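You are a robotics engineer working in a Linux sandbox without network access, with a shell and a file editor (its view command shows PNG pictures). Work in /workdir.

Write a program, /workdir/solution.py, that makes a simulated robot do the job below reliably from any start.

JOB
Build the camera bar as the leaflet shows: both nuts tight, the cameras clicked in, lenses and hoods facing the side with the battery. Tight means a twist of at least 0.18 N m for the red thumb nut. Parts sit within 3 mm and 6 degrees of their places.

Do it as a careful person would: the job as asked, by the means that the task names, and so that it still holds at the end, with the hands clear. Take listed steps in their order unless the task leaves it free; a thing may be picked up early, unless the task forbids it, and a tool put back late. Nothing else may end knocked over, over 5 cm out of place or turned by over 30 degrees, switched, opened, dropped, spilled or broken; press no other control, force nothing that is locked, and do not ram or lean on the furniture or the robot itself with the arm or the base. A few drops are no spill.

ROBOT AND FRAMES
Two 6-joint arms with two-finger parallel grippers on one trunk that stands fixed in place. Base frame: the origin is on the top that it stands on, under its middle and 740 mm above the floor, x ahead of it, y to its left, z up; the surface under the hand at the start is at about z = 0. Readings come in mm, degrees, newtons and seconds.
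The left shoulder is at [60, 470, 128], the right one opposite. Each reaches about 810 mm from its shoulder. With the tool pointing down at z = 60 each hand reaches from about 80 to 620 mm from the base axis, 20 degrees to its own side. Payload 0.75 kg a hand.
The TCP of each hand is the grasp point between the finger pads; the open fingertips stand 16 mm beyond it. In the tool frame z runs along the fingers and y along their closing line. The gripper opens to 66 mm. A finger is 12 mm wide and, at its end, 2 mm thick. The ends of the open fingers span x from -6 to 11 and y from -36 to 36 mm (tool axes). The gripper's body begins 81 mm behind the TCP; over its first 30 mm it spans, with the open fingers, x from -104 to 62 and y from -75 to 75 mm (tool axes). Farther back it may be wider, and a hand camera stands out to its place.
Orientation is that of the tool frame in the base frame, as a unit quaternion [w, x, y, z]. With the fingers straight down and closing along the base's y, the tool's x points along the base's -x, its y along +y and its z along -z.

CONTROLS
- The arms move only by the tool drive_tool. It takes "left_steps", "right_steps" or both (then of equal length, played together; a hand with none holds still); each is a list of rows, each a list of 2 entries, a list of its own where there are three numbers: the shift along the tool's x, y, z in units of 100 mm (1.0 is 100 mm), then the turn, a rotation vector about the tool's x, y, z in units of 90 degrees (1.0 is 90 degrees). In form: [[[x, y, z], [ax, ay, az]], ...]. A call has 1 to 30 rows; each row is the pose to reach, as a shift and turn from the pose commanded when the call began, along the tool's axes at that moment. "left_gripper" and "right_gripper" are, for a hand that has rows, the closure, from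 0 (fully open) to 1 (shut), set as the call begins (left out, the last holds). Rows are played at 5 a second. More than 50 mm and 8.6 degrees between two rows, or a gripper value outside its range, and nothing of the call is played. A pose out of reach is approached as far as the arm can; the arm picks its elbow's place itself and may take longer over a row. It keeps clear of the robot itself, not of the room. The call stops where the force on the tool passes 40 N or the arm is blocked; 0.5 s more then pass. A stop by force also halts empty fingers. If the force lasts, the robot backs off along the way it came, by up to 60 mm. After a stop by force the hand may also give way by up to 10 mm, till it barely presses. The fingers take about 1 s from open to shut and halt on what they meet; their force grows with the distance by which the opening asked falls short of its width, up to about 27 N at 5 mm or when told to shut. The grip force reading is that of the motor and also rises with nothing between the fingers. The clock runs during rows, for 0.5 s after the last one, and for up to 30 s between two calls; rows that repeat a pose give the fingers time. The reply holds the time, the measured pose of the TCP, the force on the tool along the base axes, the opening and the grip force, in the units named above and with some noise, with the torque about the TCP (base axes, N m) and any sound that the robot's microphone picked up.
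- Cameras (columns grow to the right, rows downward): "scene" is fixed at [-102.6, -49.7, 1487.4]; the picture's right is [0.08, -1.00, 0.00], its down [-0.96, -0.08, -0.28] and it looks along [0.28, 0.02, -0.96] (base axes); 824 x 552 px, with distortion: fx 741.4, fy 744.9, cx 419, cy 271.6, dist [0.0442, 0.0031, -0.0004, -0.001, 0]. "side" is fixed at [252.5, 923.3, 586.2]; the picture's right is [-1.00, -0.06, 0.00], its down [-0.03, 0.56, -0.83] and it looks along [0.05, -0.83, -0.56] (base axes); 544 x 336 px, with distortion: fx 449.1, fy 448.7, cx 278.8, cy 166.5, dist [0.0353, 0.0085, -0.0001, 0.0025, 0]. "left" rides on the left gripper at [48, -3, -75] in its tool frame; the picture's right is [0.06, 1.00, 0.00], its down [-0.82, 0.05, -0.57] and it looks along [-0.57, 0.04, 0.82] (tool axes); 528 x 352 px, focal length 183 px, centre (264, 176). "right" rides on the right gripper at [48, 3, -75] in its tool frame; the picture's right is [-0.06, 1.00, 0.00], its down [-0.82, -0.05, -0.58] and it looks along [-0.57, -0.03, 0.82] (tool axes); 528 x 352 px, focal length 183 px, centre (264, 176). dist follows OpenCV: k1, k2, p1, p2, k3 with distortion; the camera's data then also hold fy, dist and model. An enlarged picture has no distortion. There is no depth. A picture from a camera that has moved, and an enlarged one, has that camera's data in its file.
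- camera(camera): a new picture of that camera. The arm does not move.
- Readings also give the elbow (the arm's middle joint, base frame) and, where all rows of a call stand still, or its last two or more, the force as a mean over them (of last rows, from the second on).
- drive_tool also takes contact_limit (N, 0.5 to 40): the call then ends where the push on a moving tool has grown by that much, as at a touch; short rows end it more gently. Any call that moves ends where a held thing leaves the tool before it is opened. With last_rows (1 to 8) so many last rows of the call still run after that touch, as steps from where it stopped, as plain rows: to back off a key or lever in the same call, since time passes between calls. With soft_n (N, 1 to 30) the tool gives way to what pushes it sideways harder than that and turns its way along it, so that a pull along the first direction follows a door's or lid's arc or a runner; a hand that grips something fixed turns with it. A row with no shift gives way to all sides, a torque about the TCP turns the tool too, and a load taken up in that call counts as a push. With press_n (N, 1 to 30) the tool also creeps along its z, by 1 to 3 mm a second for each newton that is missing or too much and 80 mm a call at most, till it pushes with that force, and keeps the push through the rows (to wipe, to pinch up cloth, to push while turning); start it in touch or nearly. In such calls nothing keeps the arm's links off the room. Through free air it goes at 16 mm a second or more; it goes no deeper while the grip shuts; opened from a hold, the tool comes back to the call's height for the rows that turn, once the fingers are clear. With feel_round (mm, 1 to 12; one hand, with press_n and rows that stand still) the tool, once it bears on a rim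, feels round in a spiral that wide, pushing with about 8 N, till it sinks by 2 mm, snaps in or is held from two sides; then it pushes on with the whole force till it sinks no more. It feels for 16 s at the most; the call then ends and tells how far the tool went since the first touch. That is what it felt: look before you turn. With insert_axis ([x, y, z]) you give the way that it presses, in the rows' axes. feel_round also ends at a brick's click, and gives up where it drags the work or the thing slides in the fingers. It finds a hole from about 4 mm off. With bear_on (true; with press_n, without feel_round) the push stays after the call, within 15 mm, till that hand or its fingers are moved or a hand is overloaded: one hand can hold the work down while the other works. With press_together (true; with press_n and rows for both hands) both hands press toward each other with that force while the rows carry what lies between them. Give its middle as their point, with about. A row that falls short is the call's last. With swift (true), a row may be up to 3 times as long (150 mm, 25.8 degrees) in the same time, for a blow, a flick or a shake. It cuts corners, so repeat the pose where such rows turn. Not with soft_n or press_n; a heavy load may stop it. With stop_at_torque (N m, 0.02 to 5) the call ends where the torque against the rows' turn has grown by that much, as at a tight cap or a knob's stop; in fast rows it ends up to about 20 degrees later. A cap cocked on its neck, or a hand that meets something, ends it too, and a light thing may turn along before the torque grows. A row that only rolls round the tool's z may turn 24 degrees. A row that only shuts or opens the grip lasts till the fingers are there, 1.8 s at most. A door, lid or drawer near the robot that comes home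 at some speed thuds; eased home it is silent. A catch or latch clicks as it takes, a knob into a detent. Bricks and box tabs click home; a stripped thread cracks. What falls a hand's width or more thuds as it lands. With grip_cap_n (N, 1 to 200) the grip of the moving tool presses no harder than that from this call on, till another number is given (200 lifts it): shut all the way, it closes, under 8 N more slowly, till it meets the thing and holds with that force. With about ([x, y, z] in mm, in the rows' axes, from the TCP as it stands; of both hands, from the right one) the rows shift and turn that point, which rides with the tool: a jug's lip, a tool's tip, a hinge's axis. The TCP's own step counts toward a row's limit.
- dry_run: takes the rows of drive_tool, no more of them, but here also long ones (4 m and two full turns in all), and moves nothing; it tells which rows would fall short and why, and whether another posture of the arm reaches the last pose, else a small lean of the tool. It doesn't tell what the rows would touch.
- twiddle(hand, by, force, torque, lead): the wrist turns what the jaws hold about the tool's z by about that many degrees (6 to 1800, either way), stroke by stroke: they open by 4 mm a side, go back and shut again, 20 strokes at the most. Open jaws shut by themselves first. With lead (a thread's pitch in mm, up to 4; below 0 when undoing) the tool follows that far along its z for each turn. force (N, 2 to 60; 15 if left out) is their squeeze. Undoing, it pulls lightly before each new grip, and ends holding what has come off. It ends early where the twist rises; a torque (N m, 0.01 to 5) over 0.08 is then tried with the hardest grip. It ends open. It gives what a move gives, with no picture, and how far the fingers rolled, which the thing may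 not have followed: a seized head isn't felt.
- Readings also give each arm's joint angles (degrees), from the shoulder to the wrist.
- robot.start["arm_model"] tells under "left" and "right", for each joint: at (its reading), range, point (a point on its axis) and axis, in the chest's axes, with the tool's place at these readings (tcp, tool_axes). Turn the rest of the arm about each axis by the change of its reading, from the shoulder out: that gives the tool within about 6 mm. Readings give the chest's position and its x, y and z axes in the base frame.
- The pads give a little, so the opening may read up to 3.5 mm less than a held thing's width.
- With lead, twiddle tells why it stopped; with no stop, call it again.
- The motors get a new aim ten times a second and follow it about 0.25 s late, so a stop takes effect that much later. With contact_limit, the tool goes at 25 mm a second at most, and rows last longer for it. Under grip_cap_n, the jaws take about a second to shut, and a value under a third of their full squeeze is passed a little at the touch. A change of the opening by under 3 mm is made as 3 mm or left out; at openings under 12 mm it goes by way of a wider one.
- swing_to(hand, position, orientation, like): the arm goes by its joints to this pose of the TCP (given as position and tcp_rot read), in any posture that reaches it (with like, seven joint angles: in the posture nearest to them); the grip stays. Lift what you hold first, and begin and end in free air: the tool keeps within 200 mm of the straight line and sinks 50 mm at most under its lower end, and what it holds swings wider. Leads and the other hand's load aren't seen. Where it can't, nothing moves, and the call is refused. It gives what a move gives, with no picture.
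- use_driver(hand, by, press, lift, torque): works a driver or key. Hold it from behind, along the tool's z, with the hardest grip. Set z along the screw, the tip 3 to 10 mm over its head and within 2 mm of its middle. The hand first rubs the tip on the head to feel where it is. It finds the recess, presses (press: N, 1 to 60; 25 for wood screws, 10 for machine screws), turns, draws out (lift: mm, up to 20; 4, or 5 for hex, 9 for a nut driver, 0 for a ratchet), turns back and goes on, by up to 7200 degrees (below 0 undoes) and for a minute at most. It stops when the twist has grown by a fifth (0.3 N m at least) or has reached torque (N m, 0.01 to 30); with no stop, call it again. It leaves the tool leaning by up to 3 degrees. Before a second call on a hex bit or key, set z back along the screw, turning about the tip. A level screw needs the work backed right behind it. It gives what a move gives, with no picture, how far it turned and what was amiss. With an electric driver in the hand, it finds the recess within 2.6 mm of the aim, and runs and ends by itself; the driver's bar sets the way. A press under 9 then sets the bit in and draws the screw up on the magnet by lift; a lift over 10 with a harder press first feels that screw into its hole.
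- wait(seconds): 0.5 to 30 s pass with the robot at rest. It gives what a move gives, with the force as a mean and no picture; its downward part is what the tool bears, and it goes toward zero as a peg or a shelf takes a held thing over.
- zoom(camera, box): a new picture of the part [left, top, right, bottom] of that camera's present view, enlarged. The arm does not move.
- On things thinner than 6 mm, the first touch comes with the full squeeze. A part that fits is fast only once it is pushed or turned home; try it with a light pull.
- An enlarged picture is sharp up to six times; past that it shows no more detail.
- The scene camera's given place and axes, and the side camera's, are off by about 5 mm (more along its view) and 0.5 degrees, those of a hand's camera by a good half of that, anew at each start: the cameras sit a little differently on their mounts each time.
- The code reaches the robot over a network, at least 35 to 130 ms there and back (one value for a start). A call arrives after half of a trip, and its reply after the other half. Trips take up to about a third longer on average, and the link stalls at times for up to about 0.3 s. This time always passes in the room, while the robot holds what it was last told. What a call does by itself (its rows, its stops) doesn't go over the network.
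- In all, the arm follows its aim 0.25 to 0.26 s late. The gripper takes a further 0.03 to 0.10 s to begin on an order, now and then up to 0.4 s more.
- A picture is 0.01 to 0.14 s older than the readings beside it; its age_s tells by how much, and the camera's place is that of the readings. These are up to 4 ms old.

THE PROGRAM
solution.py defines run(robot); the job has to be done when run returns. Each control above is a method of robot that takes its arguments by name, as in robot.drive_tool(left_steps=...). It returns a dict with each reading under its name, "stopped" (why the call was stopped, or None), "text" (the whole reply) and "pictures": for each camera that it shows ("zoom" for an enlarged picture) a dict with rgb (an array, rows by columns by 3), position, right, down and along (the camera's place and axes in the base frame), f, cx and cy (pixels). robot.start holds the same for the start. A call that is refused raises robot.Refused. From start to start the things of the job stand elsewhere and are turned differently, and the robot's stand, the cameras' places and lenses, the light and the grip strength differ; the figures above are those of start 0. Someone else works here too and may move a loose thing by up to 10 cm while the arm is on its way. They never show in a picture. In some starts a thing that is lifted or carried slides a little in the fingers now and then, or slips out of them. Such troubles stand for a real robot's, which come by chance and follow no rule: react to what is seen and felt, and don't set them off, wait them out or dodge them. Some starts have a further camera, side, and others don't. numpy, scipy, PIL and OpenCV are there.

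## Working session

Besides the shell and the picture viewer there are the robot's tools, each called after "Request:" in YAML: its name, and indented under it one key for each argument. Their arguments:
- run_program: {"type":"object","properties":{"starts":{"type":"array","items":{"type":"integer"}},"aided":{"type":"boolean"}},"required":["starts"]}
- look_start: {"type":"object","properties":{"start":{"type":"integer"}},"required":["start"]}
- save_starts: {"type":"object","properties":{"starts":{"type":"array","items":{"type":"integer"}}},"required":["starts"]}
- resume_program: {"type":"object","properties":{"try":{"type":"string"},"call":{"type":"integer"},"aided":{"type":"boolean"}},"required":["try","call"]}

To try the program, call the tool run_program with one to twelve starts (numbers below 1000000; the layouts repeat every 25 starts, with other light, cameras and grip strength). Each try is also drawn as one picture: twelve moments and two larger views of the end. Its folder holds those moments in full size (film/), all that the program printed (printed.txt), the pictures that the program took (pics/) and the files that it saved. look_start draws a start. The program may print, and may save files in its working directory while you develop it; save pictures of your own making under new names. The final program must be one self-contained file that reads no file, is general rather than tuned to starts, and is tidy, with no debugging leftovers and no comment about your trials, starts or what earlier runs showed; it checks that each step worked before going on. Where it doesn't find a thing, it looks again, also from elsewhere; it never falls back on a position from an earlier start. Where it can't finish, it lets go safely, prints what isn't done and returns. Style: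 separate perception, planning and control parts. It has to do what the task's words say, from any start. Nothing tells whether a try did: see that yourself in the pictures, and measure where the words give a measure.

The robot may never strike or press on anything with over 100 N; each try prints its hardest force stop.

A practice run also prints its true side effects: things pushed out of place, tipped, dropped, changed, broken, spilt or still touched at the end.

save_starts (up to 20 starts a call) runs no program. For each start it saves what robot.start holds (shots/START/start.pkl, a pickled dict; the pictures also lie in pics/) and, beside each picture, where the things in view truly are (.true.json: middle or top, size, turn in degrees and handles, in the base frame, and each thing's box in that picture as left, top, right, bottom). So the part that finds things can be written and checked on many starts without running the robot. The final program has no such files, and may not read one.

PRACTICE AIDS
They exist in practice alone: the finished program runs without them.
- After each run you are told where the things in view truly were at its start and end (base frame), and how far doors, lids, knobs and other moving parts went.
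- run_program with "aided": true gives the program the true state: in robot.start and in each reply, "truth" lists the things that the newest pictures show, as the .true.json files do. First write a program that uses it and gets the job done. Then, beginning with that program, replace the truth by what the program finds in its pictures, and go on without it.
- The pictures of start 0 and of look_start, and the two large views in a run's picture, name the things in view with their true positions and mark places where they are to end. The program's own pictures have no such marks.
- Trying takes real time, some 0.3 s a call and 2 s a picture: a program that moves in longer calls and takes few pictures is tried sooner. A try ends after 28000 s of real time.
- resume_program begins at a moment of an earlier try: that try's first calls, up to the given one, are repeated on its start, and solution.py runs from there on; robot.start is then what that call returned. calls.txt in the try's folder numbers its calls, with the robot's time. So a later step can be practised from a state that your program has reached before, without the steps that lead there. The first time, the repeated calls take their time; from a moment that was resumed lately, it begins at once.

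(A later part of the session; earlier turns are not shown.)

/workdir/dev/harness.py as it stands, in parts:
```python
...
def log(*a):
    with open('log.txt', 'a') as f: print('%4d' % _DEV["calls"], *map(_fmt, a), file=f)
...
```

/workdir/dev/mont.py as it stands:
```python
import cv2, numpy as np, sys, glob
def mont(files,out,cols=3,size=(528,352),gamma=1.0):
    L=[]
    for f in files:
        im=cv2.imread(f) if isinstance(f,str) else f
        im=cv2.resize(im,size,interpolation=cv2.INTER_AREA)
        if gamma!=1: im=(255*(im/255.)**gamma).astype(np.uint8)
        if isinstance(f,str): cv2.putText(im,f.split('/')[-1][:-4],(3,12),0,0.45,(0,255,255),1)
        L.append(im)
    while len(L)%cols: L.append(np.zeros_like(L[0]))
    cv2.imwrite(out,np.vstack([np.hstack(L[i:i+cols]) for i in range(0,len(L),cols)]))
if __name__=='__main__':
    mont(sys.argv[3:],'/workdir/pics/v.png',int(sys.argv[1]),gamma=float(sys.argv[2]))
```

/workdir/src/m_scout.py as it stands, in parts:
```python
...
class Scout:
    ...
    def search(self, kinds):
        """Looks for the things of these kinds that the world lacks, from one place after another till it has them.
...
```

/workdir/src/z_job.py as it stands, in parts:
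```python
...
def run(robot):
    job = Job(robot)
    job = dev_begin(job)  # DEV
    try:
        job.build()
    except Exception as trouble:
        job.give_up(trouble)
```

```bash
cd /workdir && cat src/c_vision.py
```

```text
# ======================================================================================
# PERCEPTION: pictures and the edges in them
# ======================================================================================

class View:
    """One picture without distortion, with the camera's pose as it is read and as it is believed."""

    def __init__(self, picture):
        rgb = np.ascontiguousarray(picture["rgb"])
        self.focal = np.array([picture["f"], picture.get("fy", picture["f"])], float)
        self.centre = np.array([picture["cx"], picture["cy"]], float) - 0.5
        if np.any(picture.get("dist", 0)):
            matrix = np.array([[self.focal[0], 0, self.centre[0]], [0, self.focal[1], self.centre[1]], [0, 0, 1]])
            rgb = cv2.undistort(rgb, matrix, np.array(picture["dist"], float))
        self.image = cv2.GaussianBlur(rgb.astype(np.float32), (0, 0), 0.6)
        self.size = np.array(rgb.shape[1::-1])
        axes = np.column_stack([picture["right"], picture["down"], picture["along"]])
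        self.read = frame(Rotation.from_matrix(axes).as_matrix(), picture["position"])
        self.pose, self.blockers, self.camera, self.joints, self.tool = self.read, [], None, None, None

    def around(self, point, radius, pixel):
        """The part of the picture within a radius of a point, scaled so that a pixel is that many mm there."""
        middle, depth = self.project(point)
        scale = min(depth / self.focal[0] / pixel, 1.5)
        part, half = copy.copy(self), int(radius * self.focal[0] * scale / depth)
        low = np.maximum(middle * scale - half, 0).round()
        part.size = np.maximum(np.minimum(middle * scale + half, self.size * scale) - low, 8).astype(int)
        part.focal, part.centre = self.focal * scale, self.centre * scale - low
        matrix = np.column_stack([np.eye(2) * scale, -low])
        part.image = cv2.warpAffine(self.image, matrix, tuple(part.size), borderMode=cv2.BORDER_REPLICATE)
        return part

    def silhouette(self, shape, pose, grow=0):
        """The mask of the pixels that a shape covers, grown or shrunk by some pixels."""
        mask = np.zeros(self.size[::-1], np.uint8)
        for corners in shape.corners:
            pixels, depth = self.project(apply(pose, corners))
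            if depth.min() > 5:
                cv2.fillConvexPoly(mask, cv2.convexHull(np.clip(pixels, -2e4, 2e4).round().astype(np.int32)), 1)
        disc = cv2.getStructuringElement(cv2.MORPH_ELLIPSE, (2 * abs(grow) + 1,) * 2)
        return (cv2.dilate if grow > 0 else cv2.erode)(mask, disc) > 0

    def unblocked(self, margin):
        """The mask of the pixels that are clear of the view's blockers."""
        free = np.ones(self.size[::-1], bool)
        for shape, pose in self.blockers:
            free &= ~self.silhouette(shape, pose, margin)
        return free

    def project(self, points):
        local = apply(inverse(self.pose), points)
        depth = np.maximum(local[..., 2:], 1e-3)
        return local[..., :2] / depth * self.focal + self.centre, local[..., 2]

    def inside(self, pixels, margin=0):
        return np.all((pixels >= margin) & (pixels <= self.size - 1 - margin), axis=-1)

    def rays(self, pixels):
        flat = (np.asarray(pixels, float) - self.centre) / self.focal
        return np.concatenate([flat, np.ones_like(flat[..., :1])], axis=-1) @ self.pose[:3, :3].T

    def on_level(self, pixels, z):
        """Where the pixels' rays meet the level z."""
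        rays, eye = self.rays(pixels), self.pose[:3, 3]
        return eye + rays * ((z - eye[2]) / rays[..., 2:])

    def hidden(self, points, others):
        """Which points are behind one of the (shape, pose) pairs or behind the view's own blockers."""
        hidden = np.zeros(len(points), bool)
        for shape, pose in itertools.chain(others, self.blockers):
            back = inverse(pose)
            hidden |= shape.hides(apply(back, self.pose[:3, 3]), apply(back, points))
        return hidden

    def sample(self, pixels, image=None):
        pixels = np.asarray(pixels, np.float32)
        flat = pixels.reshape(-1, 2)
        padded = np.resize(flat, ((len(flat) // 1024 + 1) * 1024, 2)).reshape(-1, 1024, 2)
        image = self.image if image is None else image
        values = cv2.remap(image, padded, None, cv2.INTER_LINEAR, borderMode=cv2.BORDER_REPLICATE)
        return values.reshape((-1,) + image.shape[2:])[:len(flat)].reshape(pixels.shape[:-1] + image.shape[2:])


class Contour:
    """Short pieces of the edges that a view shows of a shape at a pose."""

    def __init__(self, view, shape, pose, others=(), spacing=11.0):
        table = shape.edges
        ends = [view.project(apply(pose, table[:, k:k + 3])) for k in (0, 3)]
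        near = np.maximum(np.minimum(ends[0][1], ends[1][1]), 25.0)
        length = np.linalg.norm(table[:, 3:6] - table[:, :3], axis=1)
        span = np.minimum(np.linalg.norm(ends[1][0] - ends[0][0], axis=1), 2 * length * view.focal[0] / near)
        counts = np.clip(np.round(span / spacing), 1, 80).astype(int)
        index = np.repeat(np.arange(len(table)), counts)
        share = (np.concatenate([np.arange(n) for n in counts]) + 0.5) / counts[index]
        self.index, self.share = index, share
        eye = apply(inverse(pose), view.pose[:3, 3])
        points, outward, weight = self.locate(table, eye)
        step = (table[index, 3:6] - table[index, :3]) / counts[index, None] * 0.4
        pixels, depth = view.project(apply(pose, points))
        keep = (weight > 0) & (depth > 20) & view.inside(pixels, 3)
        for offset in (-1, 1):
            probe = (points + 0.35 * outward + offset * step)[keep]
            keep[keep] = ~(shape.hides(eye, probe) | view.hidden(apply(pose, probe), others))
        half = (view.project(apply(pose, points + step))[0] - view.project(apply(pose, points - step))[0]) / 2
        size = np.linalg.norm(half, axis=1)
        keep &= size > 0.3
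        self.index, self.share, self.points = index[keep], share[keep], points[keep]
        self.pixels, self.half = pixels[keep], half[keep]
        self.normal = unit(self.half[:, ::-1] * (1, -1))
        self.weight = weight[keep] * np.minimum(size[keep] / (0.4 * spacing), 1.0)
        self.offsets = self.strengths = None

    def locate(self, table, eye):
        """The pieces' middles as the eye sees them, the way out of the shape there, and their weights."""
        row = table[self.index]
        along = unit(row[:, 3:6] - row[:, :3])
        axis = row[:, :3] + self.share[:, None] * (row[:, 3:6] - row[:, :3])
        n1, n2, radius = row[:, 6:9], row[:, 9:12], row[:, 12]
        sight = eye - axis
        rod = ~n1.any(axis=1)
        seen1, seen2 = (n1 * sight).sum(1) > radius, (n2 * sight).sum(1) > radius
        across = sight - along * (sight * along).sum(1, keepdims=True)
        side = unit(np.cross(along, across))
        side *= np.where(rod, np.where(np.arange(len(row)) % 2, 1, -1), np.sign((side * (n1 + n2)).sum(1)))[:, None]
        lean = np.clip(radius / np.maximum(np.linalg.norm(across, axis=1), 1e-6), 0, 0.9)[:, None]
        tangent = side * np.sqrt(1 - lean ** 2) + unit(across) * lean
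        crease = (seen1 & seen2) | ((radius == 0) & ~rod)
        outward = np.where(crease[:, None], unit(n1 + n2), tangent)
        weight = row[:, 13] * (rod | seen1 | seen2) / np.where(crease, 1 + radius ** 2, 1)
        return axis + radius[:, None] * outward, outward, weight

    def search(self, view, reach, keep=3):
        """Finds the few strongest steps of colour across each piece, within reach pixels."""
        steps = np.arange(-reach - 1.5, reach + 1.6, 0.75)
        lines = self.pixels[:, None] + np.linspace(-1, 1, 5)[:, None] * self.half[:, None]
        profile = view.sample(lines[:, :, None] + steps[:, None] * self.normal[:, None, None]).mean(axis=1)
        change = profile[:, 2:] - profile[:, :-2]
        grey = change.mean(axis=2, keepdims=True)
        slope = np.sqrt(grey[..., 0] ** 2 + 1.5 * ((change - grey) ** 2).sum(axis=2))
        before, here, after = slope[:, :-2], slope[:, 1:-1], slope[:, 2:]
        where = steps[2:-2] + 0.75 * 0.5 * (before - after) / np.minimum(before - 2 * here + after, -1e-6)
        contrast = here / (np.sqrt(profile[:, 2:-2].mean(axis=2) + 10.0) * 0.9)
        strength = np.where((here > before) & (here >= after), contrast ** 2 / (1 + contrast ** 2), 0.0)
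        best = np.argsort(-strength, axis=1)[:, :keep]
        self.strengths = np.take_along_axis(strength, best, 1)
        self.offsets = np.where(self.strengths > 0, np.take_along_axis(where, best, 1), 1e3)
        return self

    def match(self, view, pose, blur):
        """How far each piece lies from its step in pixels, and how sure that match is (0 to 1)."""
        moved = ((view.project(apply(pose, self.points))[0] - self.pixels) * self.normal).sum(1)
        apart = self.offsets - moved[:, None]
        odds = self.strengths * np.exp(-0.5 * (apart / blur) ** 2)
        total = odds.sum(1)
        return (odds * apart).sum(1) / (total + 1e-12), total / (total + 0.12)

    def rows(self, view, pose, pivot):
        """How the pieces move across their edges, in pixels, with a twist of the shape about the pivot."""
        world = apply(pose, self.points)
        local = apply(inverse(view.pose), world)
        scaled = self.normal * view.focal / local[:, 2:]
        gradient = np.column_stack([scaled, -(scaled * local[:, :2]).sum(1) / local[:, 2]]) @ view.pose[:3, :3].T
        return np.hstack([gradient, np.radians(np.cross(world - pivot, gradient))])


class EdgeMap:
    """How strong an edge of each of eight directions is near each pixel of an image."""

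    def __init__(self, image, slack):
        image = cv2.GaussianBlur(image, (0, 0), 0.3 + 0.15 * slack)
        grey = image.mean(axis=2, keepdims=True)
        channels = np.concatenate([grey, 1.2 * (image - grey)], axis=2)
        scale = (1.0 + 0.15 * slack) / (np.sqrt(grey + 10.0) * 0.9 * 8 / 1.5)
        gx, gy = (cv2.Sobel(channels, cv2.CV_32F, *order) * scale for order in ((1, 0), (0, 1)))
        xx, xy, yy = (cv2.GaussianBlur((a * b).sum(axis=2), (0, 0), 0.8) for a, b in ((gx, gx), (gx, gy), (gy, gy)))
        disc = cv2.getStructuringElement(cv2.MORPH_ELLIPSE, (2 * int(slack) + 1,) * 2)
        layers = []
        for angle in np.arange(8) * np.pi / 8:
            c, s = np.cos(angle), np.sin(angle)
            across, along = c * c * xx + 2 * c * s * xy + s * s * yy, s * s * xx - 2 * c * s * xy + c * c * yy
            energy = np.maximum(across - 4 * along, 0)
            layer = cv2.GaussianBlur(cv2.dilate(energy / (0.6 + energy), disc), (0, 0), 0.3 + 0.4 * slack)
            layers.append(layer - 0.5 * cv2.blur(layer, (8 * int(slack) + 9,) * 2))
        self.layers = np.pad(np.stack(layers).astype(np.float32), ((0, 0), (1, 1), (1, 1)))

    def score(self, pixels, normals, weights):
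        """The mean response of pieces at pixels (placings, pieces, 2) with these normals and weights."""
        layer = np.round(np.arctan2(normals[..., 1], normals[..., 0]) * 8 / np.pi).astype(int) % 8
        u = np.clip(np.round(pixels[..., 0]).astype(int) + 1, 0, self.layers.shape[2] - 1)
        v = np.clip(np.round(pixels[..., 1]).astype(int) + 1, 0, self.layers.shape[1] - 1)
        return self.layers[layer, v, u] @ weights / weights.sum()


def likely_poses(view, shape, pose, covariance, others=(), count=6, slack=3):
    """Tries many poses drawn from the covariance of a twist and returns the few that suit the edges best."""
    contour = Contour(view, shape, pose, others)
    if len(contour.points) < 5:
        return [pose]
    random = np.random.default_rng(0)
    chosen = random.permutation(len(contour.points))[:140]
    values, vectors = np.linalg.eigh(covariance)
    draws = random.standard_normal((12000, 6)) * 1.3
    twists = draws @ (vectors * np.sqrt(np.maximum(values, 0))).T
    spins = Rotation.from_rotvec(twists[:, 3:], degrees=True).as_matrix()
    spun = (contour.points[chosen] @ pose[:3, :3].T) @ spins.transpose(0, 2, 1)
    pixels = view.project(spun + (pose[:3, 3] + twists[:, :3])[:, None])[0]
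    scores = EdgeMap(view.image, slack).score(pixels, contour.normal[chosen], contour.weight[chosen])
    found = []
    for k in np.argsort(-scores)[:400]:
        if all(np.abs(pixels[k] - pixels[j]).mean() > 0.7 * slack for j in found):
            found.append(k)
            if len(found) == count:
                break
    return [nudged(pose, twists[k]) for k in found]


class Fit:
    """The pose near a guess at which a shape's edges lie best on those in some views.

    score is the share of the edges that is found, seen their length in pieces, merit what speaks for the pose
    against other ways to lie, surprise its squared distance from the guess in standard deviations, credit the
    score less a toll for that, and information the inverse covariance of its twist from the pictures alone.
    """

    def __init__(self, views, shape, guess, doubt, others=(), reaches=(6, 4, 3, 2), start=None):
        self.pose, prior = guess if start is None else start, np.linalg.inv(doubt)
        for reach in reaches:
            contours = [(view, Contour(view, shape, self.pose, others).search(view, reach)) for view in views]
            for blur in reach * np.array([0.6, 0.45, 0.35, 0.3]):
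                self.information, pull = np.eye(6) * 1e-6, -prior @ twist_between(guess, self.pose)
                for view, contour in contours:
                    apart, sure = contour.match(view, self.pose, blur)
                    rows = contour.rows(view, self.pose, self.pose[:3, 3])
                    weighted = rows.T * (sure * contour.weight / blur ** 2)
                    self.information, pull = self.information + weighted @ rows, pull + weighted @ apart
                self.pose = nudged(self.pose, np.linalg.solve(self.information + prior, pull))
        self.seen = sum(contour.weight.sum() for _, contour in contours)
        self.score = sum(c.match(view, self.pose, 0.7)[1] @ c.weight for view, c in contours) / (self.seen + 2.0)
        self.doubt, self.merit = np.linalg.inv(self.information + prior), self.seen * (self.score - 0.45)
        moved = twist_between(guess, self.pose)
        self.surprise = min(moved @ prior @ moved, 50.0)
        self.credit = self.score - 0.004 * self.surprise

    @classmethod
    def anywhere(cls, view, shape, guess, doubt, others=(), count=6):
        """The best fit within the whole of the doubt, which may be many pixels wide."""
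        starts = [guess] + likely_poses(view, shape, guess, doubt, others, count)
        return max((cls([view], shape, guess, doubt, others, (5, 3, 2), start) for start in starts),
                   key=lambda fit: fit.credit)

    @classmethod
    def closely(cls, views, shape, guess, doubt, others=()):
        """The best fit in a wide view, the first one, refined with closer views."""
        rough = cls.anywhere(views[0], shape, guess, doubt, others)
        starts = [rough.pose] + [guess] * int(rough.surprise > 6)
        return max((cls(views, shape, guess, doubt, others, start=start) for start in starts),
                   key=lambda fit: fit.credit)


class Lie:
    """How a loose thing lies in some views: the fit of its shape, and whether that is flat on its level or askew.

    expected tells that it lies much as it was guessed to.
    """

    FLAT = doubt_of(4.0, 4.0, 0.6, 0.25, 0.25, 4.0)
    ASKEW = doubt_of(4.0, 4.0, 6.0, 10.0, 10.0, 6.0)

    def __init__(self, views, kind, guess, flat, others):
        self.views, self.kind, self.others, self.flat, self.expected = views, kind, others, flat, True
        self.fit = Fit.closely(views, kind.shape, guess, self.FLAT if flat else self.ASKEW / 4, others)

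    def reconsider(self, level):
        """Tries all ways in which the thing could lie there, and takes one that suits clearly better."""
        base = np.r_[apply(self.fit.pose, self.kind.middle)[:2], level]
        for flat, doubt in ((True, self.FLAT), (False, self.ASKEW)):
            starts = self.likely_ways(base, flat)[:14]
            rough = [Fit(self.views[:1], self.kind.shape, start, doubt, self.others, (7, 5, 3, 2)) for start in starts]
            fits = [Fit(self.views, self.kind.shape, starts[k], doubt, self.others, start=rough[k].pose)
                    for k in np.argsort([-fit.merit for fit in rough])[:5]]
            best = max(fits, key=lambda fit: fit.merit, default=self.fit)
            log("  reconsidered", flat, self.fit.score, self.fit.merit, best.score, best.merit, best.pose[2, :3])  # DEV
            if best.merit > self.fit.merit + (1.5 + 0.02 * best.seen) * (-1 if flat and not self.flat else 1):
                self.fit, self.flat, self.expected = best, flat, False
        if self.kind in ENDS:
            end, length = ENDS[self.kind]
            fits = [Fit(self.views, self.kind.shape, pose, self.FLAT / 4, self.others)
                    for pose in (self.fit.pose, self.fit.pose @ shift(z=length) @ turn(0, 180))]
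            ends = [Fit(self.views, end, fit.pose, self.FLAT / 25, (), (4, 2)) for fit in fits]
            merits = [fit.seen * (fit.score - 0.27) for fit in ends]
            log("  ends", fits[0].score, fits[1].score, *merits)  # DEV
            if fits[1].score > fits[0].score - 0.15 and merits[1] > merits[0] + 0.5:
                self.fit = fits[1]

    def convinces(self, familiar):
        """Whether the thing is there; as many a box suits some way to lie, a new one has to show its colour too."""
        view, kind, fit = self.views[-1], self.kind, self.fit
        if familiar and self.expected:
            return shows(view, kind, fit)
        return fit.score > (0.45 if kind is NUT else 0.6) and coloured(view, kind, fit.pose) and self.has_own_edges()

    def has_own_edges(self):
        """Whether the close view shows the thing's edges also where known things have none."""
        view = self.views[-1]
        contour = Contour(view, self.kind.shape, self.fit.pose, self.others).search(view, 2)
        weight = contour.weight.copy()
        for shape, pose in self.others:
            known = Contour(view, shape, pose, spacing=6.0).pixels
            weight[np.linalg.norm(contour.pixels[:, None] - known, axis=-1).min(axis=1, initial=np.inf) < 8] = 0.0
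        share = contour.match(view, self.fit.pose, 1.0)[1] @ weight / (weight.sum() + 2.0)
        log("   own edges", share, weight.sum())  # DEV
        return share > (0.3 if self.kind is NUT else 0.45)

    def likely_ways(self, base, flat):
        """For each way to lie and each half turn, the pose near a point that suits the wide view, the best first."""
        view, kind, random = self.views[0], self.kind, np.random.default_rng(0)
        edges, reach = EdgeMap(view.image, 3), min(10 + kind.size.max() / 7, 28)
        slides = np.array(list(itertools.product(*[np.arange(-reach, reach, 2.5)] * 2, (0,) if flat else (0, 12))))
        leans = [np.eye(4)] + [turn(axis, angle) for axis in (0, 1) for angle in (-22, 22, 45) if not flat]
        found = []
        for rest, lean, yaws in itertools.product(kind.rests, leans, np.arange(0, 360, 10).reshape(2, -1)):
            tried = []
            for spin in (turn(2, yaw) @ lean @ LYING[rest] for yaw in yaws):
                pose = shift(*base + kind.height(spin) / 2 * Z) @ spin @ shift(*-kind.middle)
                contour = Contour(view, kind.shape, pose, self.others)
                some = random.permutation(len(contour.points))[:50]
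                if len(some) > 5:
                    pixels = view.project(apply(pose, contour.points[some]) + slides[:, None])[0]
                    scores = edges.score(pixels, contour.normal[some], contour.weight[some])
                    tried.append((scores.max(), shift(*slides[scores.argmax()]) @ pose))
            found += sorted(tried, key=lambda entry: -entry[0])[:1]
        return [pose for _, pose in sorted(found, key=lambda entry: -entry[0])]


def fit_pinched(views, kind, guess, pinch, others):
    """The fit of a thing between the finger pads, where it can slide along them and turn about their closing line."""
    def fit_near(pose, slide, swing):
        lever = np.eye(6)
        lever[:3, 3:] = np.radians(np.cross(np.eye(3), pose[:3, 3] - pinch[:3, 3])).T
        doubt = lever @ doubt_in(pinch, slide, 0.8, slide, 0.7, swing, 0.7) @ lever.T
        return Fit.closely(views, kind.shape, pose, doubt, others)

    fit = fit_near(guess, 2.0, 3.0)
    if fit.score > 0.64:
        return fit
    swung = [pinch @ turn(1, angle) @ inverse(pinch) @ guess for angle in (-36, -18, 0, 18, 36)]
    slid = max((fit_near(pose, 9.0, 7.0) for pose in swung), key=lambda fit: fit.merit)
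    log("  slid?", fit.score, slid.score, slid.seen, twist_between(guess, slid.pose))  # DEV
    return slid if slid.score > max(fit.score + 0.08, 0.62) else fit


def tints(image):
    """Redness, blueness and lightness on a logarithmic scale."""
    red, green, blue = np.moveaxis(np.log(image + 4.0), -1, 0)
    return np.stack([red - green, blue - green, (red + green + blue) / 3], axis=-1)


def colour_bearer(kind, pose):
    """The shape that shows a kind's colour; the sides of a standing upright only mirror what is round it."""
    return Shape().block((-10, -10, 99), (10, 10, 100)) if kind is UPRIGHT and pose[2, 2] > 0.9 else kind.shape


def coloured(view, kind, pose):
    """Whether what a view shows within a kind's outline could be its colour."""
    tint, free = tints(view.image), view.unblocked(0)
    body = tint[view.silhouette(colour_bearer(kind, pose), pose, -2) & free]
    ring = tint[view.silhouette(kind.shape, pose, 22) & ~view.silhouette(kind.shape, pose, 4) & free]
    if not len(body) or not len(ring):
        return False
    seen = np.median(body, axis=0) - Z * np.median(ring[:, 2])
    log("   colour", seen)  # DEV
    return all(low < value < high for value, (low, high) in zip(seen, CLOSE_COLOURS[kind.colour]))


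def shows(view, kind, fit):
    """Whether a fit is good enough to be a thing of its kind; a knurled nut may be told by its redness instead."""
    if kind is not NUT or fit.score > 0.62:
        return fit.score > 0.5
    redness, body = tints(view.image)[..., 0], view.silhouette(kind.shape, fit.pose, -2) & view.unblocked(0)
    return fit.score > 0.2 and body.any() and (redness[body] > np.percentile(redness, 20) + 0.3).mean() > 0.7


def tints_on_face(view, pose, points, normal, others):
    """The tints at those points of a face that a view shows from well in front, with nothing in their way."""
    points = apply(pose, points + normal)
    pixels, depth = view.project(points)
    facing = unit(view.pose[:3, 3] - points) @ (pose[:3, :3] @ normal) > 0.3
    return tints(view.sample(pixels))[facing & (depth > 0) & view.inside(pixels, 3) & ~view.hidden(points, others)]


def label_vote(view, pose, others):
    """1 if a view shows the label where a battery at a pose has it, -1 if it shows the blue body there, else 0."""
    label = tints_on_face(view, pose, BATTERY.spots[:, 0], Y, others)
    body = tints(view.image[view.silhouette(BATTERY.shape, pose, -1)])
    if len(label) < 2 or not len(body):
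        return 0
    blue = np.r_[unit(COLOURS["blue"][:2]), 0.0]
    log("   label", np.percentile(body @ blue, 80) - label @ blue)  # DEV
    return 1 if np.median(label @ blue) < np.percentile(body @ blue, 80) - 0.2 else -1


def lens_vote(view, pose, others):
    """1 if a view shows a camera's lenses darker than nearly all round them, -1 if it shows none there, else 0."""
    circle, contrasts = np.array([turn(1, angle)[:3, 0] for angle in range(0, 360, 30)]), []
    for x, z, radius in LENSES:
        inner, outer = (tints_on_face(view, pose, (x, -14, z) + size * circle, -Y, others)[:, 2]
                        for size in (0.4 * radius, radius + 2.5))
        if min(len(inner), len(outer)) > 6:
            contrasts.append(np.percentile(outer, 30) - np.median(inner))
    log("   lenses", np.array(contrasts)) if contrasts else None  # DEV
    return int(np.median(contrasts) > 0.33) - int(np.median(contrasts) < 0.17) if len(contrasts) > 1 else 0


def wall_votes(view, pose):
    """For each lookalike of a hood, 1 if the view shows its back wall, -1 if it shows the background there, else 0.

    The shade inside a hood is reddish too, but far darker than a wall.
    """
    tint, free, votes = tints(cv2.GaussianBlur(view.image, (0, 0), 1.0)), view.unblocked(2), np.zeros(2)
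    inner, outer = ([view.silhouette(HOOD.shape, pose @ alike, grow) for alike in HOOD.lookalikes] for grow in (-3, 3))
    for k in (0, 1):
        wall, roof = inner[k] & ~outer[1 - k] & free, inner[0] & inner[1] & free
        beside = (cv2.dilate(wall.astype(np.uint8), np.ones((41, 41))) > 0) & ~outer[0] & ~outer[1] & free
        if min(wall.sum(), roof.sum(), beside.sum()) > 400:
            own, body = (np.median(tint[part, 0]) - np.median(tint[beside, 0]) for part in (wall, roof))
            shade = np.median(tint[roof, 2]) - np.median(tint[wall, 2])
            log("   wall", k, wall.sum(), own, body, shade)  # DEV
            votes[k] = (body > 0.15) * (int(own > 0.7 * body and shade < 1.5) - int(own < 0.35 * body))
    return votes


def votes_in(view, kind, pose, others=()):
    """How well each of a kind's lookalikes suits a view."""
    if kind is HOOD:
        return wall_votes(view, pose)
    vote = {CAMERA: lens_vote, BATTERY: label_vote}.get(kind)
    return np.array([vote(view, pose @ alike, others) if vote else 0 for alike in kind.lookalikes], float)
```

```bash
cd /workdir && cat src/b_parts.py
```

```text
# ======================================================================================
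# GEOMETRY: the parts, with z up as they are built in, x along the rail and -y to the front
# ======================================================================================

def foot_shape():
    shape = Shape().box((-125, -66, 0), (125, 66, 14), radius=1.6, corner=8.4)
    for x in STUD_X:
        shape.fence((x, RAIL_Y), (10.6, 10.6), (15.3, 15.3), 14, 40, 0.5, 1.7)
    shape.fence((-60, -30), (50.9, 14.9), (53.55, 17.55), 14, 28, 0.1, 1.0)
    return shape.fence((60, -28), (45.9, 25.9), (48.55, 28.55), 14, 24, 0.1, 1.0)


def stud_shape(bottom=100):
    return Shape().rod(0, 0, 2.95, bottom, 125.3).ring(126 * Z, 2.3, count=8)


def rail_shape():
    shape = Shape().box((-134, -18, 0), (134, 18, 12), corner=4)
    for x in PEG_X:
        shape.box((x - 6.9, -6.9, 12), (x + 6.9, 6.9, 21), radius=0.3)
    for x in STUD_X:
        shape.ring(x * X + 12 * Z, 3.4, inward=True, count=8).ring(x * X, 3.4, -Z, inward=True, count=8)
    return shape


def nut_shape():
    shape = Shape().rod(0, 0, 13, 6, 14).rod(0, 0, 7.5, 0, 6, weight=0.5)
    shape.ring(15 * Z, 12.15, weight=0.6).ring(6 * Z, 12.95, -Z, weight=0.6).ring(0 * Z, 7.5, -Z, weight=0.5)
    return shape.ring(15 * Z, 3.2, inward=True, count=8, weight=2).ring(0 * Z, 3.2, -Z, True, count=8, weight=2)


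def cradle_shape():
    shape = Shape().outline((-29.4, -17.4, 0), (29.4, 17.4, 20), radius=0.3, corner=2.2)
    for low, high in (((26.8, -16.8, 0), (28.8, 16.8, 20)), ((-28.8, 14.75, 0), (28.8, 16.8, 20)),
                      ((7.45, -16.8, 0), (28.8, 16.8, 11)), ((-28.8, 7.45, 0), (28.8, 16.8, 11))):
        shape.block(low, high).block(np.multiply(low, (-1, -1, 1)), np.multiply(high, (-1, -1, 1)))
    shape.outline((-26.8, -14.75, 11), (26.8, 14.75, 20), inward=True, sides=0)
    shape.outline((-7.45, -7.45, 0), (7.45, 7.45, 11), inward=True, sides=0, bottom=0)
    for side in (X, -X, Y, -Y):
        along = np.cross(Z, side)
        shape.edge(7.45 * (side - along), 7.45 * (side + along), -side, -Z)
    return shape


def camera_shape(lenses=True):
    shape = Shape().box((-26, -14, 0), (26, 14, 62), radius=4.5, bottom=1.0)
    for x, z, radius in LENSES if lenses else ():
        shape.ring(np.array([x, -14.3, z]), radius - 1.0, -Y, inward=True, weight=1.5)
    return shape


def hood_shape():
    a, b, wall, roof = 29.4, 24.75, 2.5, 24.8
    shape = Shape().box((-a, -b, roof), (a, b, 27), bottom=0, sides=0).block((-a, b - wall, 0), (a, b, roof))
    shape.edge((wall - a, -b, roof), (a - wall, -b, roof), -Y, -Z).edge((-a, b, 0), (a, b, 0), Y, -Z)
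    shape.edge((wall - a, b - wall, 0), (a - wall, b - wall, 0), -Y, -Z)
    for side in (-1, 1):
        outer, inner = side * a, side * (a - wall)
        shape.block((outer, -b, 0), (inner, b, roof))
        shape.edge((outer, -b, 0), (outer, b, 0), side * X, -Z)
        shape.edge((inner, -b, 0), (inner, b - wall, 0), -side * X, -Z)
        shape.edge((outer, -b, 0), (outer, -b, 27), side * X, -Y).edge((outer, b, 0), (outer, b, 27), side * X, Y)
        shape.edge((inner, -b, 0), (inner, -b, roof), -side * X, -Y)
    return shape


def tray_shape():
    shape = Shape().block((-138, -143, 0), (138, 143, TRAY_FLOOR - 1))
    return shape.fence((0, 0), (136, 141), (140, 145), TRAY_FLOOR, 14, radius=1.5, corner=6)


def leaflet_shape():
    lean = shift(z=6) @ turn(1, 30.5)
    shape = Shape().solid(apply(lean, list(itertools.product((0, 3), (-210, 210), (0, 297)))))
    for a, b, out in (((0, -210, 0), (0, 210, 0), -Z), ((0, -210, 297), (0, 210, 297), Z),
                      ((0, -210, 0), (0, -210, 297), -Y), ((0, 210, 0), (0, 210, 297), Y)):
        shape.edge(apply(lean, a), apply(lean, b), -lean[:3, 0], lean[:3, :3] @ out)
    return shape.block((20, -210, 0), (190, 210, 4))


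def leaflet_boxes():
    sheet = Boxes.between(((-2, -214, 0), (30, 214, 299))).at(shift(z=6) @ turn(1, 30.5))
    return Boxes.join(sheet, Boxes.between(((40, -214, 0), (195, 214, 60)), ((100, -150, 0), (195, 150, 170))))


def finger_shape(opening):
    """Both fingers in the tool's frame, a little larger than they are, for what they hide."""
    shape = Shape()
    outline = [(-6.5, 17.5, -1.2, 3.5), (10, 17.5, -1.2, 3.5), (-22, -25, 2, 23), (22, -25, 2, 23),
               (-32, -50, 4, 29), (31, -48, 4, 29), (-24, -72, 4, 29), (24, -72, 4, 29)]
    for side in (-1, 1):
        shape.solid([(x, side * (opening / 2 + y), z) for x, z, *faces in outline for y in faces])
    return shape


def gripper_boxes(opening):
    """The fingers, the bar that carries them, the motor, the cameras and the wrist in the tool's frame."""
    slices = ((-6, 9.5, 0, 4.5, 11, 16), (-8, 11, 0.5, 7, 6, 11), (-10, 12, 1, 10, 0, 6), (-14, 15, 1.5, 15, -10, 0),
              (-18, 18, 2.5, 20, -20, -10), (-24, 24, 3.5, 26.5, -35, -20), (-30, 30, 5, 27, -62, -35),
              (-22, 21, 5, 27, -71, -62))
    fingers = [((x0, side * (opening / 2 + inner), z0), (x1, side * (opening / 2 + outer), z1))
               for side in (-1, 1) for x0, x1, inner, outer, z0, z1 in slices]
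    return Boxes.between(*fingers, ((-22, -76, -96), (20, 76, -71)), ((-30, -54, -116), (26, 54, -80)),
                         ((-40, -38, -133), (28, 38, -85)), ((-113, -24, -141), (-38, 24, -94)),
                         ((20, -10, -92), (63, 10, -70)), ((-32, -32, -225), (32, 32, -133)))


RAIL_Y, STUD_X, PEG_X, TRAY_FLOOR = 36.0, (-56.0, 56.0), (-110.0, 0.0, 110.0), 4.0
LENSES = ((-7.0, 36.0, 10.0), (13.0, 44.0, 5.5), (13.0, 30.0, 5.5))
HALF_TURN = [np.eye(4), turn(2, 180)]
QUARTER_TURNS = [turn(2, angle) for angle in (0, 90, 180, 270)]
LYING = {"up": np.eye(4), "front": turn(0, 90), "back": turn(0, -90), "over": turn(0, 180),
         "left": turn(1, -90), "right": turn(1, 90)}

# Redness, blueness, their spread, and by how much a thing of the colour is at least lighter than what is round it.
COLOURS = {"grey": (0.0, 0.0, 0.13, -9), "dark": (0.0, 0.02, 0.13, -9), "white": (0.0, 0.0, 0.11, 0.35),
           "metal": (0.0, 0.03, 0.11, 0.3), "cork": (0.1, -0.17, 0.13, -9), "orange": (0.52, -0.68, 0.24, -9),
           "red": (0.75, -0.1, 0.36, -9), "blue": (-0.52, 0.6, 0.36, -9), "green": (-0.48, -0.22, 0.27, -9)}
# The ranges of redness, blueness and lightness against what is round it that a colour has in a hand's close view.
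ANY, GREYISH = (-9, 9), ((-0.2, 0.27), (-0.35, 0.25))
CLOSE_COLOURS = {"dark": (*GREYISH, (-9, 0.3)), "white": (*GREYISH, (0, 9)), "metal": (*GREYISH, (0.05, 9)),
                 "orange": ((0.3, 9), (-9, -0.35), ANY), "red": ((0.33, 9), (-0.55, 9), ANY),
                 "green": ((-9, -0.05), (-9, 0), ANY), "blue": ((-9, 0.1), (-0.15, 9), ANY)}


class Kind:
    """A kind of thing: its looks, the turns that leave it the same, how it can lie and the room it takes.

    rests names the ways to lie, so many usual ones first; spans are its boxes' corners, if one box is too coarse.
    lookalikes are the turns that only its spots tell apart: (point, normal) pairs where it lacks its colour.
    """

    def __init__(self, name, shape, colour, count, symmetries, rests=("up",), spans=None, lookalikes=(), spots=(),
                 usual=1):
        self.name, self.shape, self.colour, self.count, self.symmetries = name, shape, colour, count, symmetries
        self.spots, self.usual = np.array(spots, float).reshape(-1, 2, 3), usual
        edges = shape.edges
        reach = edges[:, 12:13] * (1 - np.abs(unit(edges[:, 3:6] - edges[:, :3])))
        ends = np.vstack([edges[:, k:k + 3] + side * reach for k in (0, 3) for side in (-1, 1)] + [shape.points])
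        self.low, self.high = ends.min(axis=0), ends.max(axis=0)
        self.middle, self.size = (self.low + self.high) / 2, self.high - self.low
        self.boxes = spans if isinstance(spans, Boxes) else Boxes.between(*(spans or [(self.low, self.high)]))
        self.rests = {way: shift(z=self.height(LYING[way]) / 2) @ LYING[way] @ shift(*-self.middle) for way in rests}
        self.lookalikes = [np.eye(4)] + [self.about_middle(turn(axis, 180)) for axis in lookalikes]

    def about_middle(self, spin):
        return shift(*self.middle) @ spin @ shift(*-self.middle)

    def height(self, pose):
        return np.abs(pose[2, :3]) @ self.size

    def resting(self, rest, x, y, z, yaw):
        """The pose of the thing lying on the level z with its middle over (x, y)."""
        return shift(x, y, z) @ turn(2, yaw) @ self.rests[rest]

    def levelled(self, pose, z):
        """The nearest pose at which the thing lies flat on the level z."""
        up = np.eye(3)[np.abs(pose[2, :3]).argmax()]
        up = pose[:3, :3] @ up * np.sign(pose[2, :3] @ up)
        flat = frame(cv2.Rodrigues(unit(np.cross(up, Z)) * np.radians(tilt_between(up, Z)))[0] @ pose[:3, :3], 0.0)
        return shift(*apply(pose, self.middle)[:2], z + self.height(flat) / 2) @ flat @ shift(*-self.middle)

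    def alike(self, pose, other):
        """Of the poses that look like this one, the nearest to the other."""
        return max((pose @ s for s in self.symmetries), key=lambda p: np.trace(p[:3, :3].T @ other[:3, :3]))


FOOT = Kind("foot", foot_shape(), "grey", 1, [np.eye(4)], spans=[
    ((-125, -66, 0), (125, 66, 14)), ((-113.6, -47.6, 14), (-6.4, -12.4, 28)), ((11.4, -56.6, 14), (108.6, 0.6, 24)),
    *(((x - 15.3, RAIL_Y - 15.3, 14), (x + 15.3, RAIL_Y + 15.3, 40)) for x in STUD_X)])
TRAY = Kind("tray", tray_shape(), "cork", 2, HALF_TURN, spans=[
    ((-140, -145, 0), (140, 145, TRAY_FLOOR)), *(((136 * s, -145, 0), (140 * s, 145, 15)) for s in (-1, 1)),
    *(((-140, 141 * s, 0), (140, 145 * s, 15)) for s in (-1, 1))])
LEAFLET = Kind("leaflet", leaflet_shape(), "paper", 1, [np.eye(4)], spans=leaflet_boxes())
HOLDER = Kind("holder", Shape().fence((0, 0), (11, 11), (15, 15), 0, 24), "cork", 2, QUARTER_TURNS)
UPRIGHT = Kind("upright", stud_shape().box((-10, -10, 0), (10, 10, 100), radius=0.3), "metal", 2, QUARTER_TURNS,
               ["up", "front"], [((-10, -10, 0), (10, 10, 100)), ((-3, -3, 100), (3, 3, 126))])
RAIL = Kind("rail", rail_shape(), "dark", 1, HALF_TURN, ["up", "front", "over"],
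            [((-134, -18, 0), (134, 18, 12)), *(((x - 7, -7, 12), (x + 7, 7, 21)) for x in PEG_X)])
NUT = Kind("nut", nut_shape(), "red", 2, [turn(2, angle) for angle in range(0, 360, 15)], ["up", "over", "front"],
           Boxes.join(*(Boxes.between(((-12.6, -5.3, 0), (12.6, 5.3, 15))).at(turn(2, a)) for a in (0, 45, 90, 135))))
CRADLE = Kind("cradle", cradle_shape(), "dark", 3, HALF_TURN, ["up", "over", "front", "left"])
CAMERA = Kind("camera", camera_shape(False), "white", 3, [np.eye(4)], ["front", "up", "left"], lookalikes=(0, 1, 2),
              spots=[((x, -14, z), -Y) for x, z, _ in LENSES], usual=3)
HOOD = Kind("hood", hood_shape(), "orange", 3, [np.eye(4)], ["up", "over", "back", "front", "left", "right"],
            lookalikes=(2,), spots=[((x, -24.75, 8), -Y) for x in (-12, 0, 12)])
BATTERY = Kind("battery", Shape().box((-50, -14, 0), (50, 14, 64), radius=4.8), "blue", 1, [np.eye(4)],
               ["up", "front", "back", "left"], lookalikes=(2,), spots=[((x, 14, 40), Y) for x in (-25, 0, 25)])
RECORDER = Kind("recorder", Shape().box((-45, -25, 0), (45, 25, 28), radius=2.5), "green", 1, HALF_TURN,
                ["up", "front"])
# What tells the ends of a kind apart, and the length of the body that is much the same both ways round.
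ENDS = {UPRIGHT: (stud_shape(), 100.0), NUT: (Shape().ring(0 * Z, 7.5, -Z), 15.0)}
PARTS = [RAIL, HOOD, BATTERY, RECORDER, NUT, CRADLE, CAMERA, UPRIGHT]


class Step:
    """One step of the leaflet: a kind of part, its place in the foot's frame and the steps whose parts carry it.

    depth is how far it goes down from where it first meets them, and proud how far it stays up till it is screwed
    or clicked home. entry is its pose in the place's frame when it is let go, and snug how far it is drawn to the
    front, against a wall, on its way down. lean is how far the hand may be from upright, and gate how far in front
    of the place it comes down and leaves again. thing is the part once it sits there, turns how far it has been
    screwed on, and fast tells that it is home.
    """

    def __init__(self, kind, place, depth, carriers=(), proud=0.0, entry=np.eye(4), snug=0.0, lean=50.0, gate=0.0):
        self.kind, self.place, self.depth, self.carriers = kind, place, depth, list(carriers)
        self.proud, self.entry, self.snug, self.lean, self.gate = proud, entry, snug, lean, gate
        self.thing, self.turns, self.fast = None, 0.0, False


def leaflet_steps():
    """The steps in their order. The finished bar is in the hand's way for the last two, which go in tipped forward."""
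    uprights = [Step(UPRIGHT, shift(x, RAIL_Y, 14), 26) for x in STUD_X]
    rail = Step(RAIL, shift(0, RAIL_Y, 114), 26, uprights)
    nuts = [Step(NUT, shift(x, RAIL_Y, 126), 14, [upright], proud=6, lean=16) for x, upright in zip(STUD_X, uprights)]
    cradles = [Step(CRADLE, shift(x, RAIL_Y, 126), 9, [rail]) for x in PEG_X]
    cameras = [Step(CAMERA, cradle.place @ shift(z=11), 9, [cradle], proud=2) for cradle in cradles]
    hoods = [Step(HOOD, camera.place @ shift(0, -7.6, 37.2), 25, [camera], snug=1) for camera in cameras]
    recorder = Step(RECORDER, shift(60, -28, 14), 10, entry=shift(y=-21.5) @ turn(0, 19) @ shift(y=25))
    battery = Step(BATTERY, shift(-60, -30, 14), 10, entry=shift(0, -11.5, 4) @ turn(0, 14) @ shift(y=14),
                   snug=2.5, lean=62, gate=30)
    return [*uprights, rail, *nuts, *cradles, *cameras, *hoods, recorder, battery]
```

```bash
cd /workdir && ls runs/055_start300/dbg | tail -30 | tr '\n' ' '; python3 dev/mont.py 3 1 runs/055_start300/dbg/1393_see.jpg runs/055_start304/dbg/1022_see.jpg runs/055_start203/dbg/1033_see.jpg runs/055_start300/dbg/1231_see.jpg runs/055_start306/dbg/1072_see.jpg runs/055_start306/dbg/1087_see.jpg runs/055_start306/dbg/1131_see.jpg runs/055_start211/dbg/1094_see.jpg runs/055_start211/dbg/1101_see.jpg
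```

```text
1334_see.jpg 1342_see.jpg 1345_see.jpg 1350_held.jpg 1355_aim.jpg 1358_aim.jpg 1363_aim.jpg 1366_aim.jpg 1393_see.jpg 1397_see.jpg 1417_see.jpg 1421_see.jpg 1441_see.jpg 1445_see.jpg 1465_see.jpg 1469_see.jpg 1489_see.jpg 1493_see.jpg 1513_see.jpg 1517_see.jpg 1537_see.jpg 1541_see.jpg 1561_see.jpg 1565_see.jpg 1585_see.jpg 1589_see.jpg 1609_see.jpg 1613_see.jpg 1633_see.jpg 1637_see.jpg 
```

View /workdir/pics/v.png

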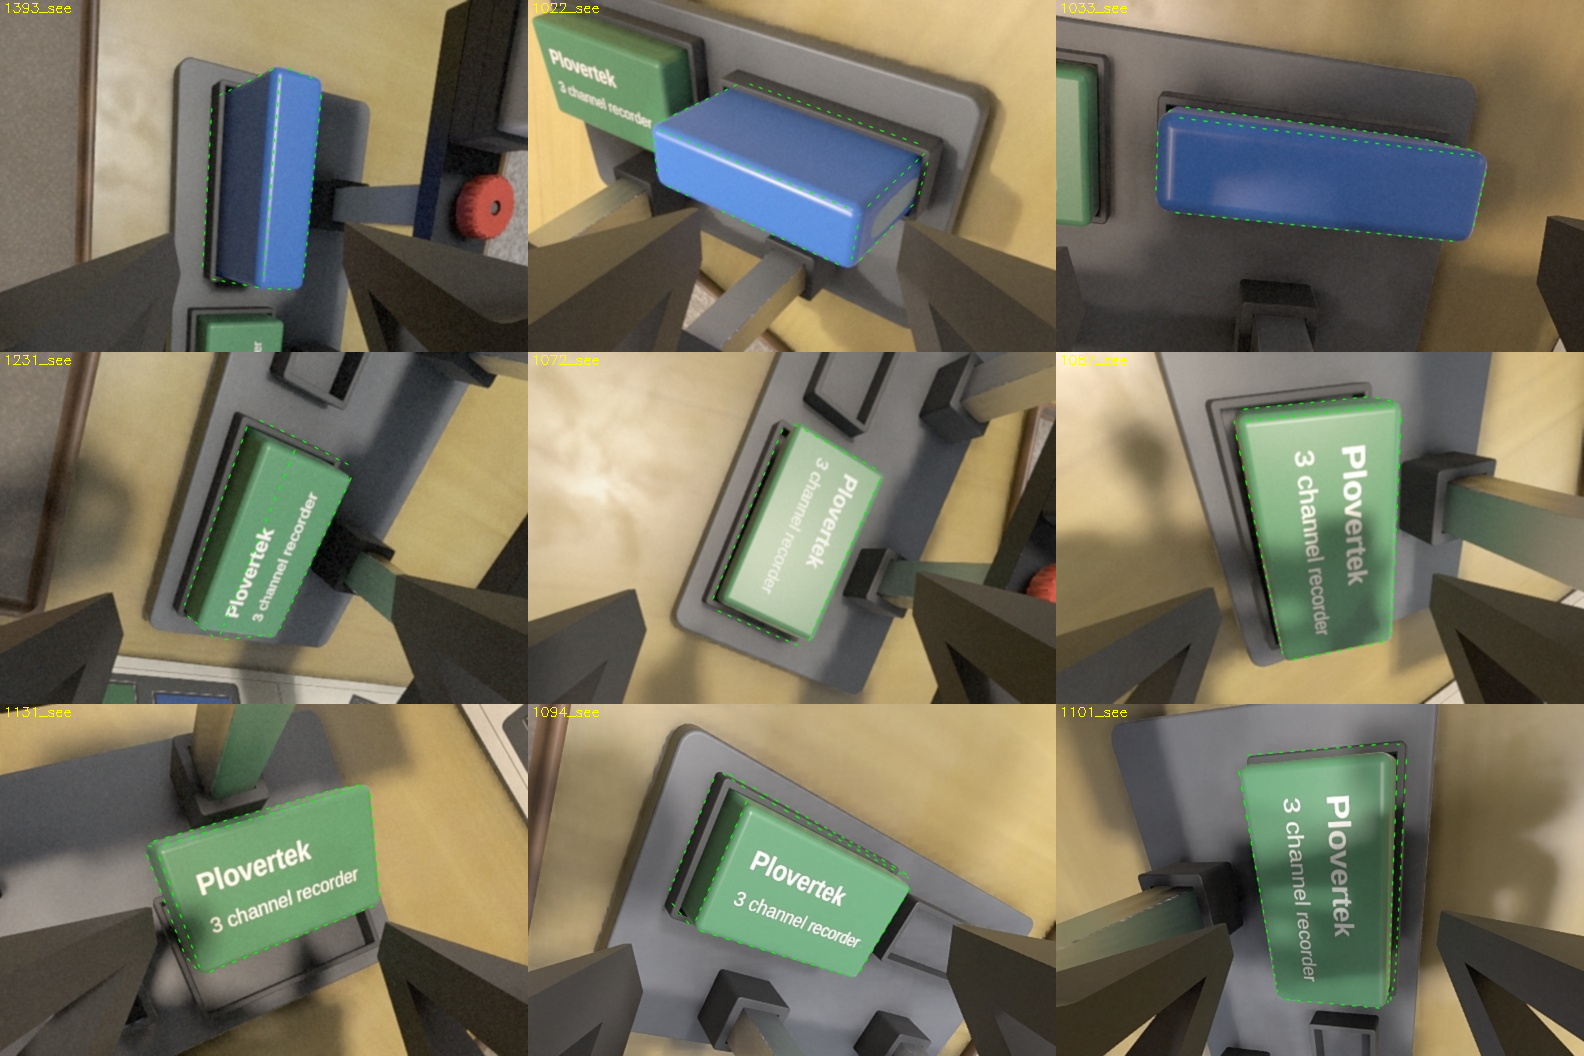

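```bash
cd /workdir && python3 - <<'E'
import glob,re,numpy as np
rows=[]
for f in sorted(glob.glob('runs/0[45]*_start*/log.txt')):
    L=open(f).read().split('\n')
    out=[]
    for i,l in enumerate(L):
        if ' label [' in l:
            v=np.median([float(x) for x in l.split('[')[1].rstrip(']').split()])
            ctx=[k for k in L[max(0,i-8):i] if re.search('inspect|held|shown',k)]
            c=ctx[-1].split()[1][0] if ctx else '?'
            out.append('%s%.2f'%(c,v))
    if out and not '055' in f: print(f.split('/')[1], *out)
E
sed -n '/def check_held/,/def find_build/p' src/m_scout.py
```

```text
041_start11 s0.87
041_start26 ?1.05 s0.56
041_start28 s0.85
041_start30 s0.01
041_start31 s0.01
041_start32 ?0.48 s0.03
041_start35 s0.61
041_start50 ?0.94
041_start59 s0.85
041_start9 s0.89
045_start13 s0.01
045_start14 s0.89
045_start16 s0.76
045_start17 s0.76
045_start18 ?0.00 s0.59
047_start19 ?1.02 s0.81
047_start20 s0.10
047_start21 s0.02
047_start22 s0.81
047_start23 ?0.10 s0.03
047_start24 s0.69 s0.64
051_start102 ?0.15 s0.81
051_start104 ?0.34 s0.88
051_start106 s0.03
051_start108 s0.02
051_start109 s0.85
051_start110 ?0.87 s0.82
051_start112 s0.84
051_start113 s0.02
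051_start115 s0.00
051_start122 s0.86
051_start123 s0.01
054_start211 ?1.02
    def check_held(self, arm):
        """Looks at the held thing; tells the turn by which it has been taken for one of its lookalikes."""
        thing = arm.thing
        thing.pose = arm.pose @ inverse(arm.grasp.pose)
        views = [self.eyes.wide(arm.hand), self.eyes.close(arm.hand, apply(thing.pose, thing.kind.shape.points))]
        self.find_held(arm, views)
        keep_picture(views[-1], [(thing.kind.shape, thing.pose)], "held")  # DEV
        return self.vote_held(arm, views[-1], thing.pose)

    @staticmethod
    def vote_held(arm, view, pose):
        alike = arm.thing.vote(votes_in(view, arm.thing.kind, pose))
        arm.grasp.pose = inverse(alike) @ arm.grasp.pose
        return alike

    def show(self, arm):
        """Holds a thing up to the scene camera, a few times if need be, to see which way round it is."""
        thing = arm.thing
        for _ in range(3):
            choices = showings(self.mover.router(arm), thing, arm.grasp, self.eyes.outlook("scene"))
            heights, strides = arm.kinematics.forward(choices)[:, 2, 3], Router.stride(choices, arm.joints)
            if self.mover.go_near(arm, choices, 2.0 * heights - 2.0 * np.minimum(strides, 200)) is None:
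                break
            view = self.eyes.close("scene", apply(thing.pose, thing.kind.shape.points), 30)
            view.blockers = [(finger_shape(arm.opening), arm.pose)]
            views = [view.around(thing.middle, 80, 0.7), view]
            fit = Fit.closely(views, thing.kind.shape, thing.pose, doubt_of(5, 5, 4, 1, 1, 1))
            log("  shown", fit.score, twist_between(thing.pose, fit.pose))  # DEV
            keep_picture(view, [(thing.kind.shape, fit.pose)], "show")  # DEV
            self.vote_held(arm, view, fit.pose)
            if len(thing.options) == 1:
                break

    def find_build(self, views):
```

```bash
cd /workdir && python3 - <<'E'
import glob,re
fs=[]
for f in sorted(glob.glob('runs/0[45]*_start*/log.txt')):
    L=open(f).read().split('\n')
    for i,l in enumerate(L):
        if ' label [' in l and 'shown' in L[i-1] and float(l.split('[')[1].split()[0].rstrip(']'))>0.4:
            p=f.replace('log.txt','dbg/%04d_show.jpg'%int(l.split()[0]))
            import os
            if os.path.exists(p): fs.append((float(l.split('[')[1].split()[0].rstrip(']')),p))
fs.sort()
import subprocess
print(fs[:6]); subprocess.run(['python3','dev/mont.py','3','1']+[p for _,p in fs[:6]])
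E
```

```text
[(0.55, 'runs/041_start26/dbg/1213_show.jpg'), (0.57, 'runs/041_start35/dbg/0942_show.jpg'), (0.57, 'runs/045_start18/dbg/0937_show.jpg'), (0.65, 'runs/047_start24/dbg/1139_show.jpg'), (0.69, 'runs/047_start24/dbg/1038_show.jpg'), (0.75, 'runs/045_start16/dbg/1003_show.jpg')]
```

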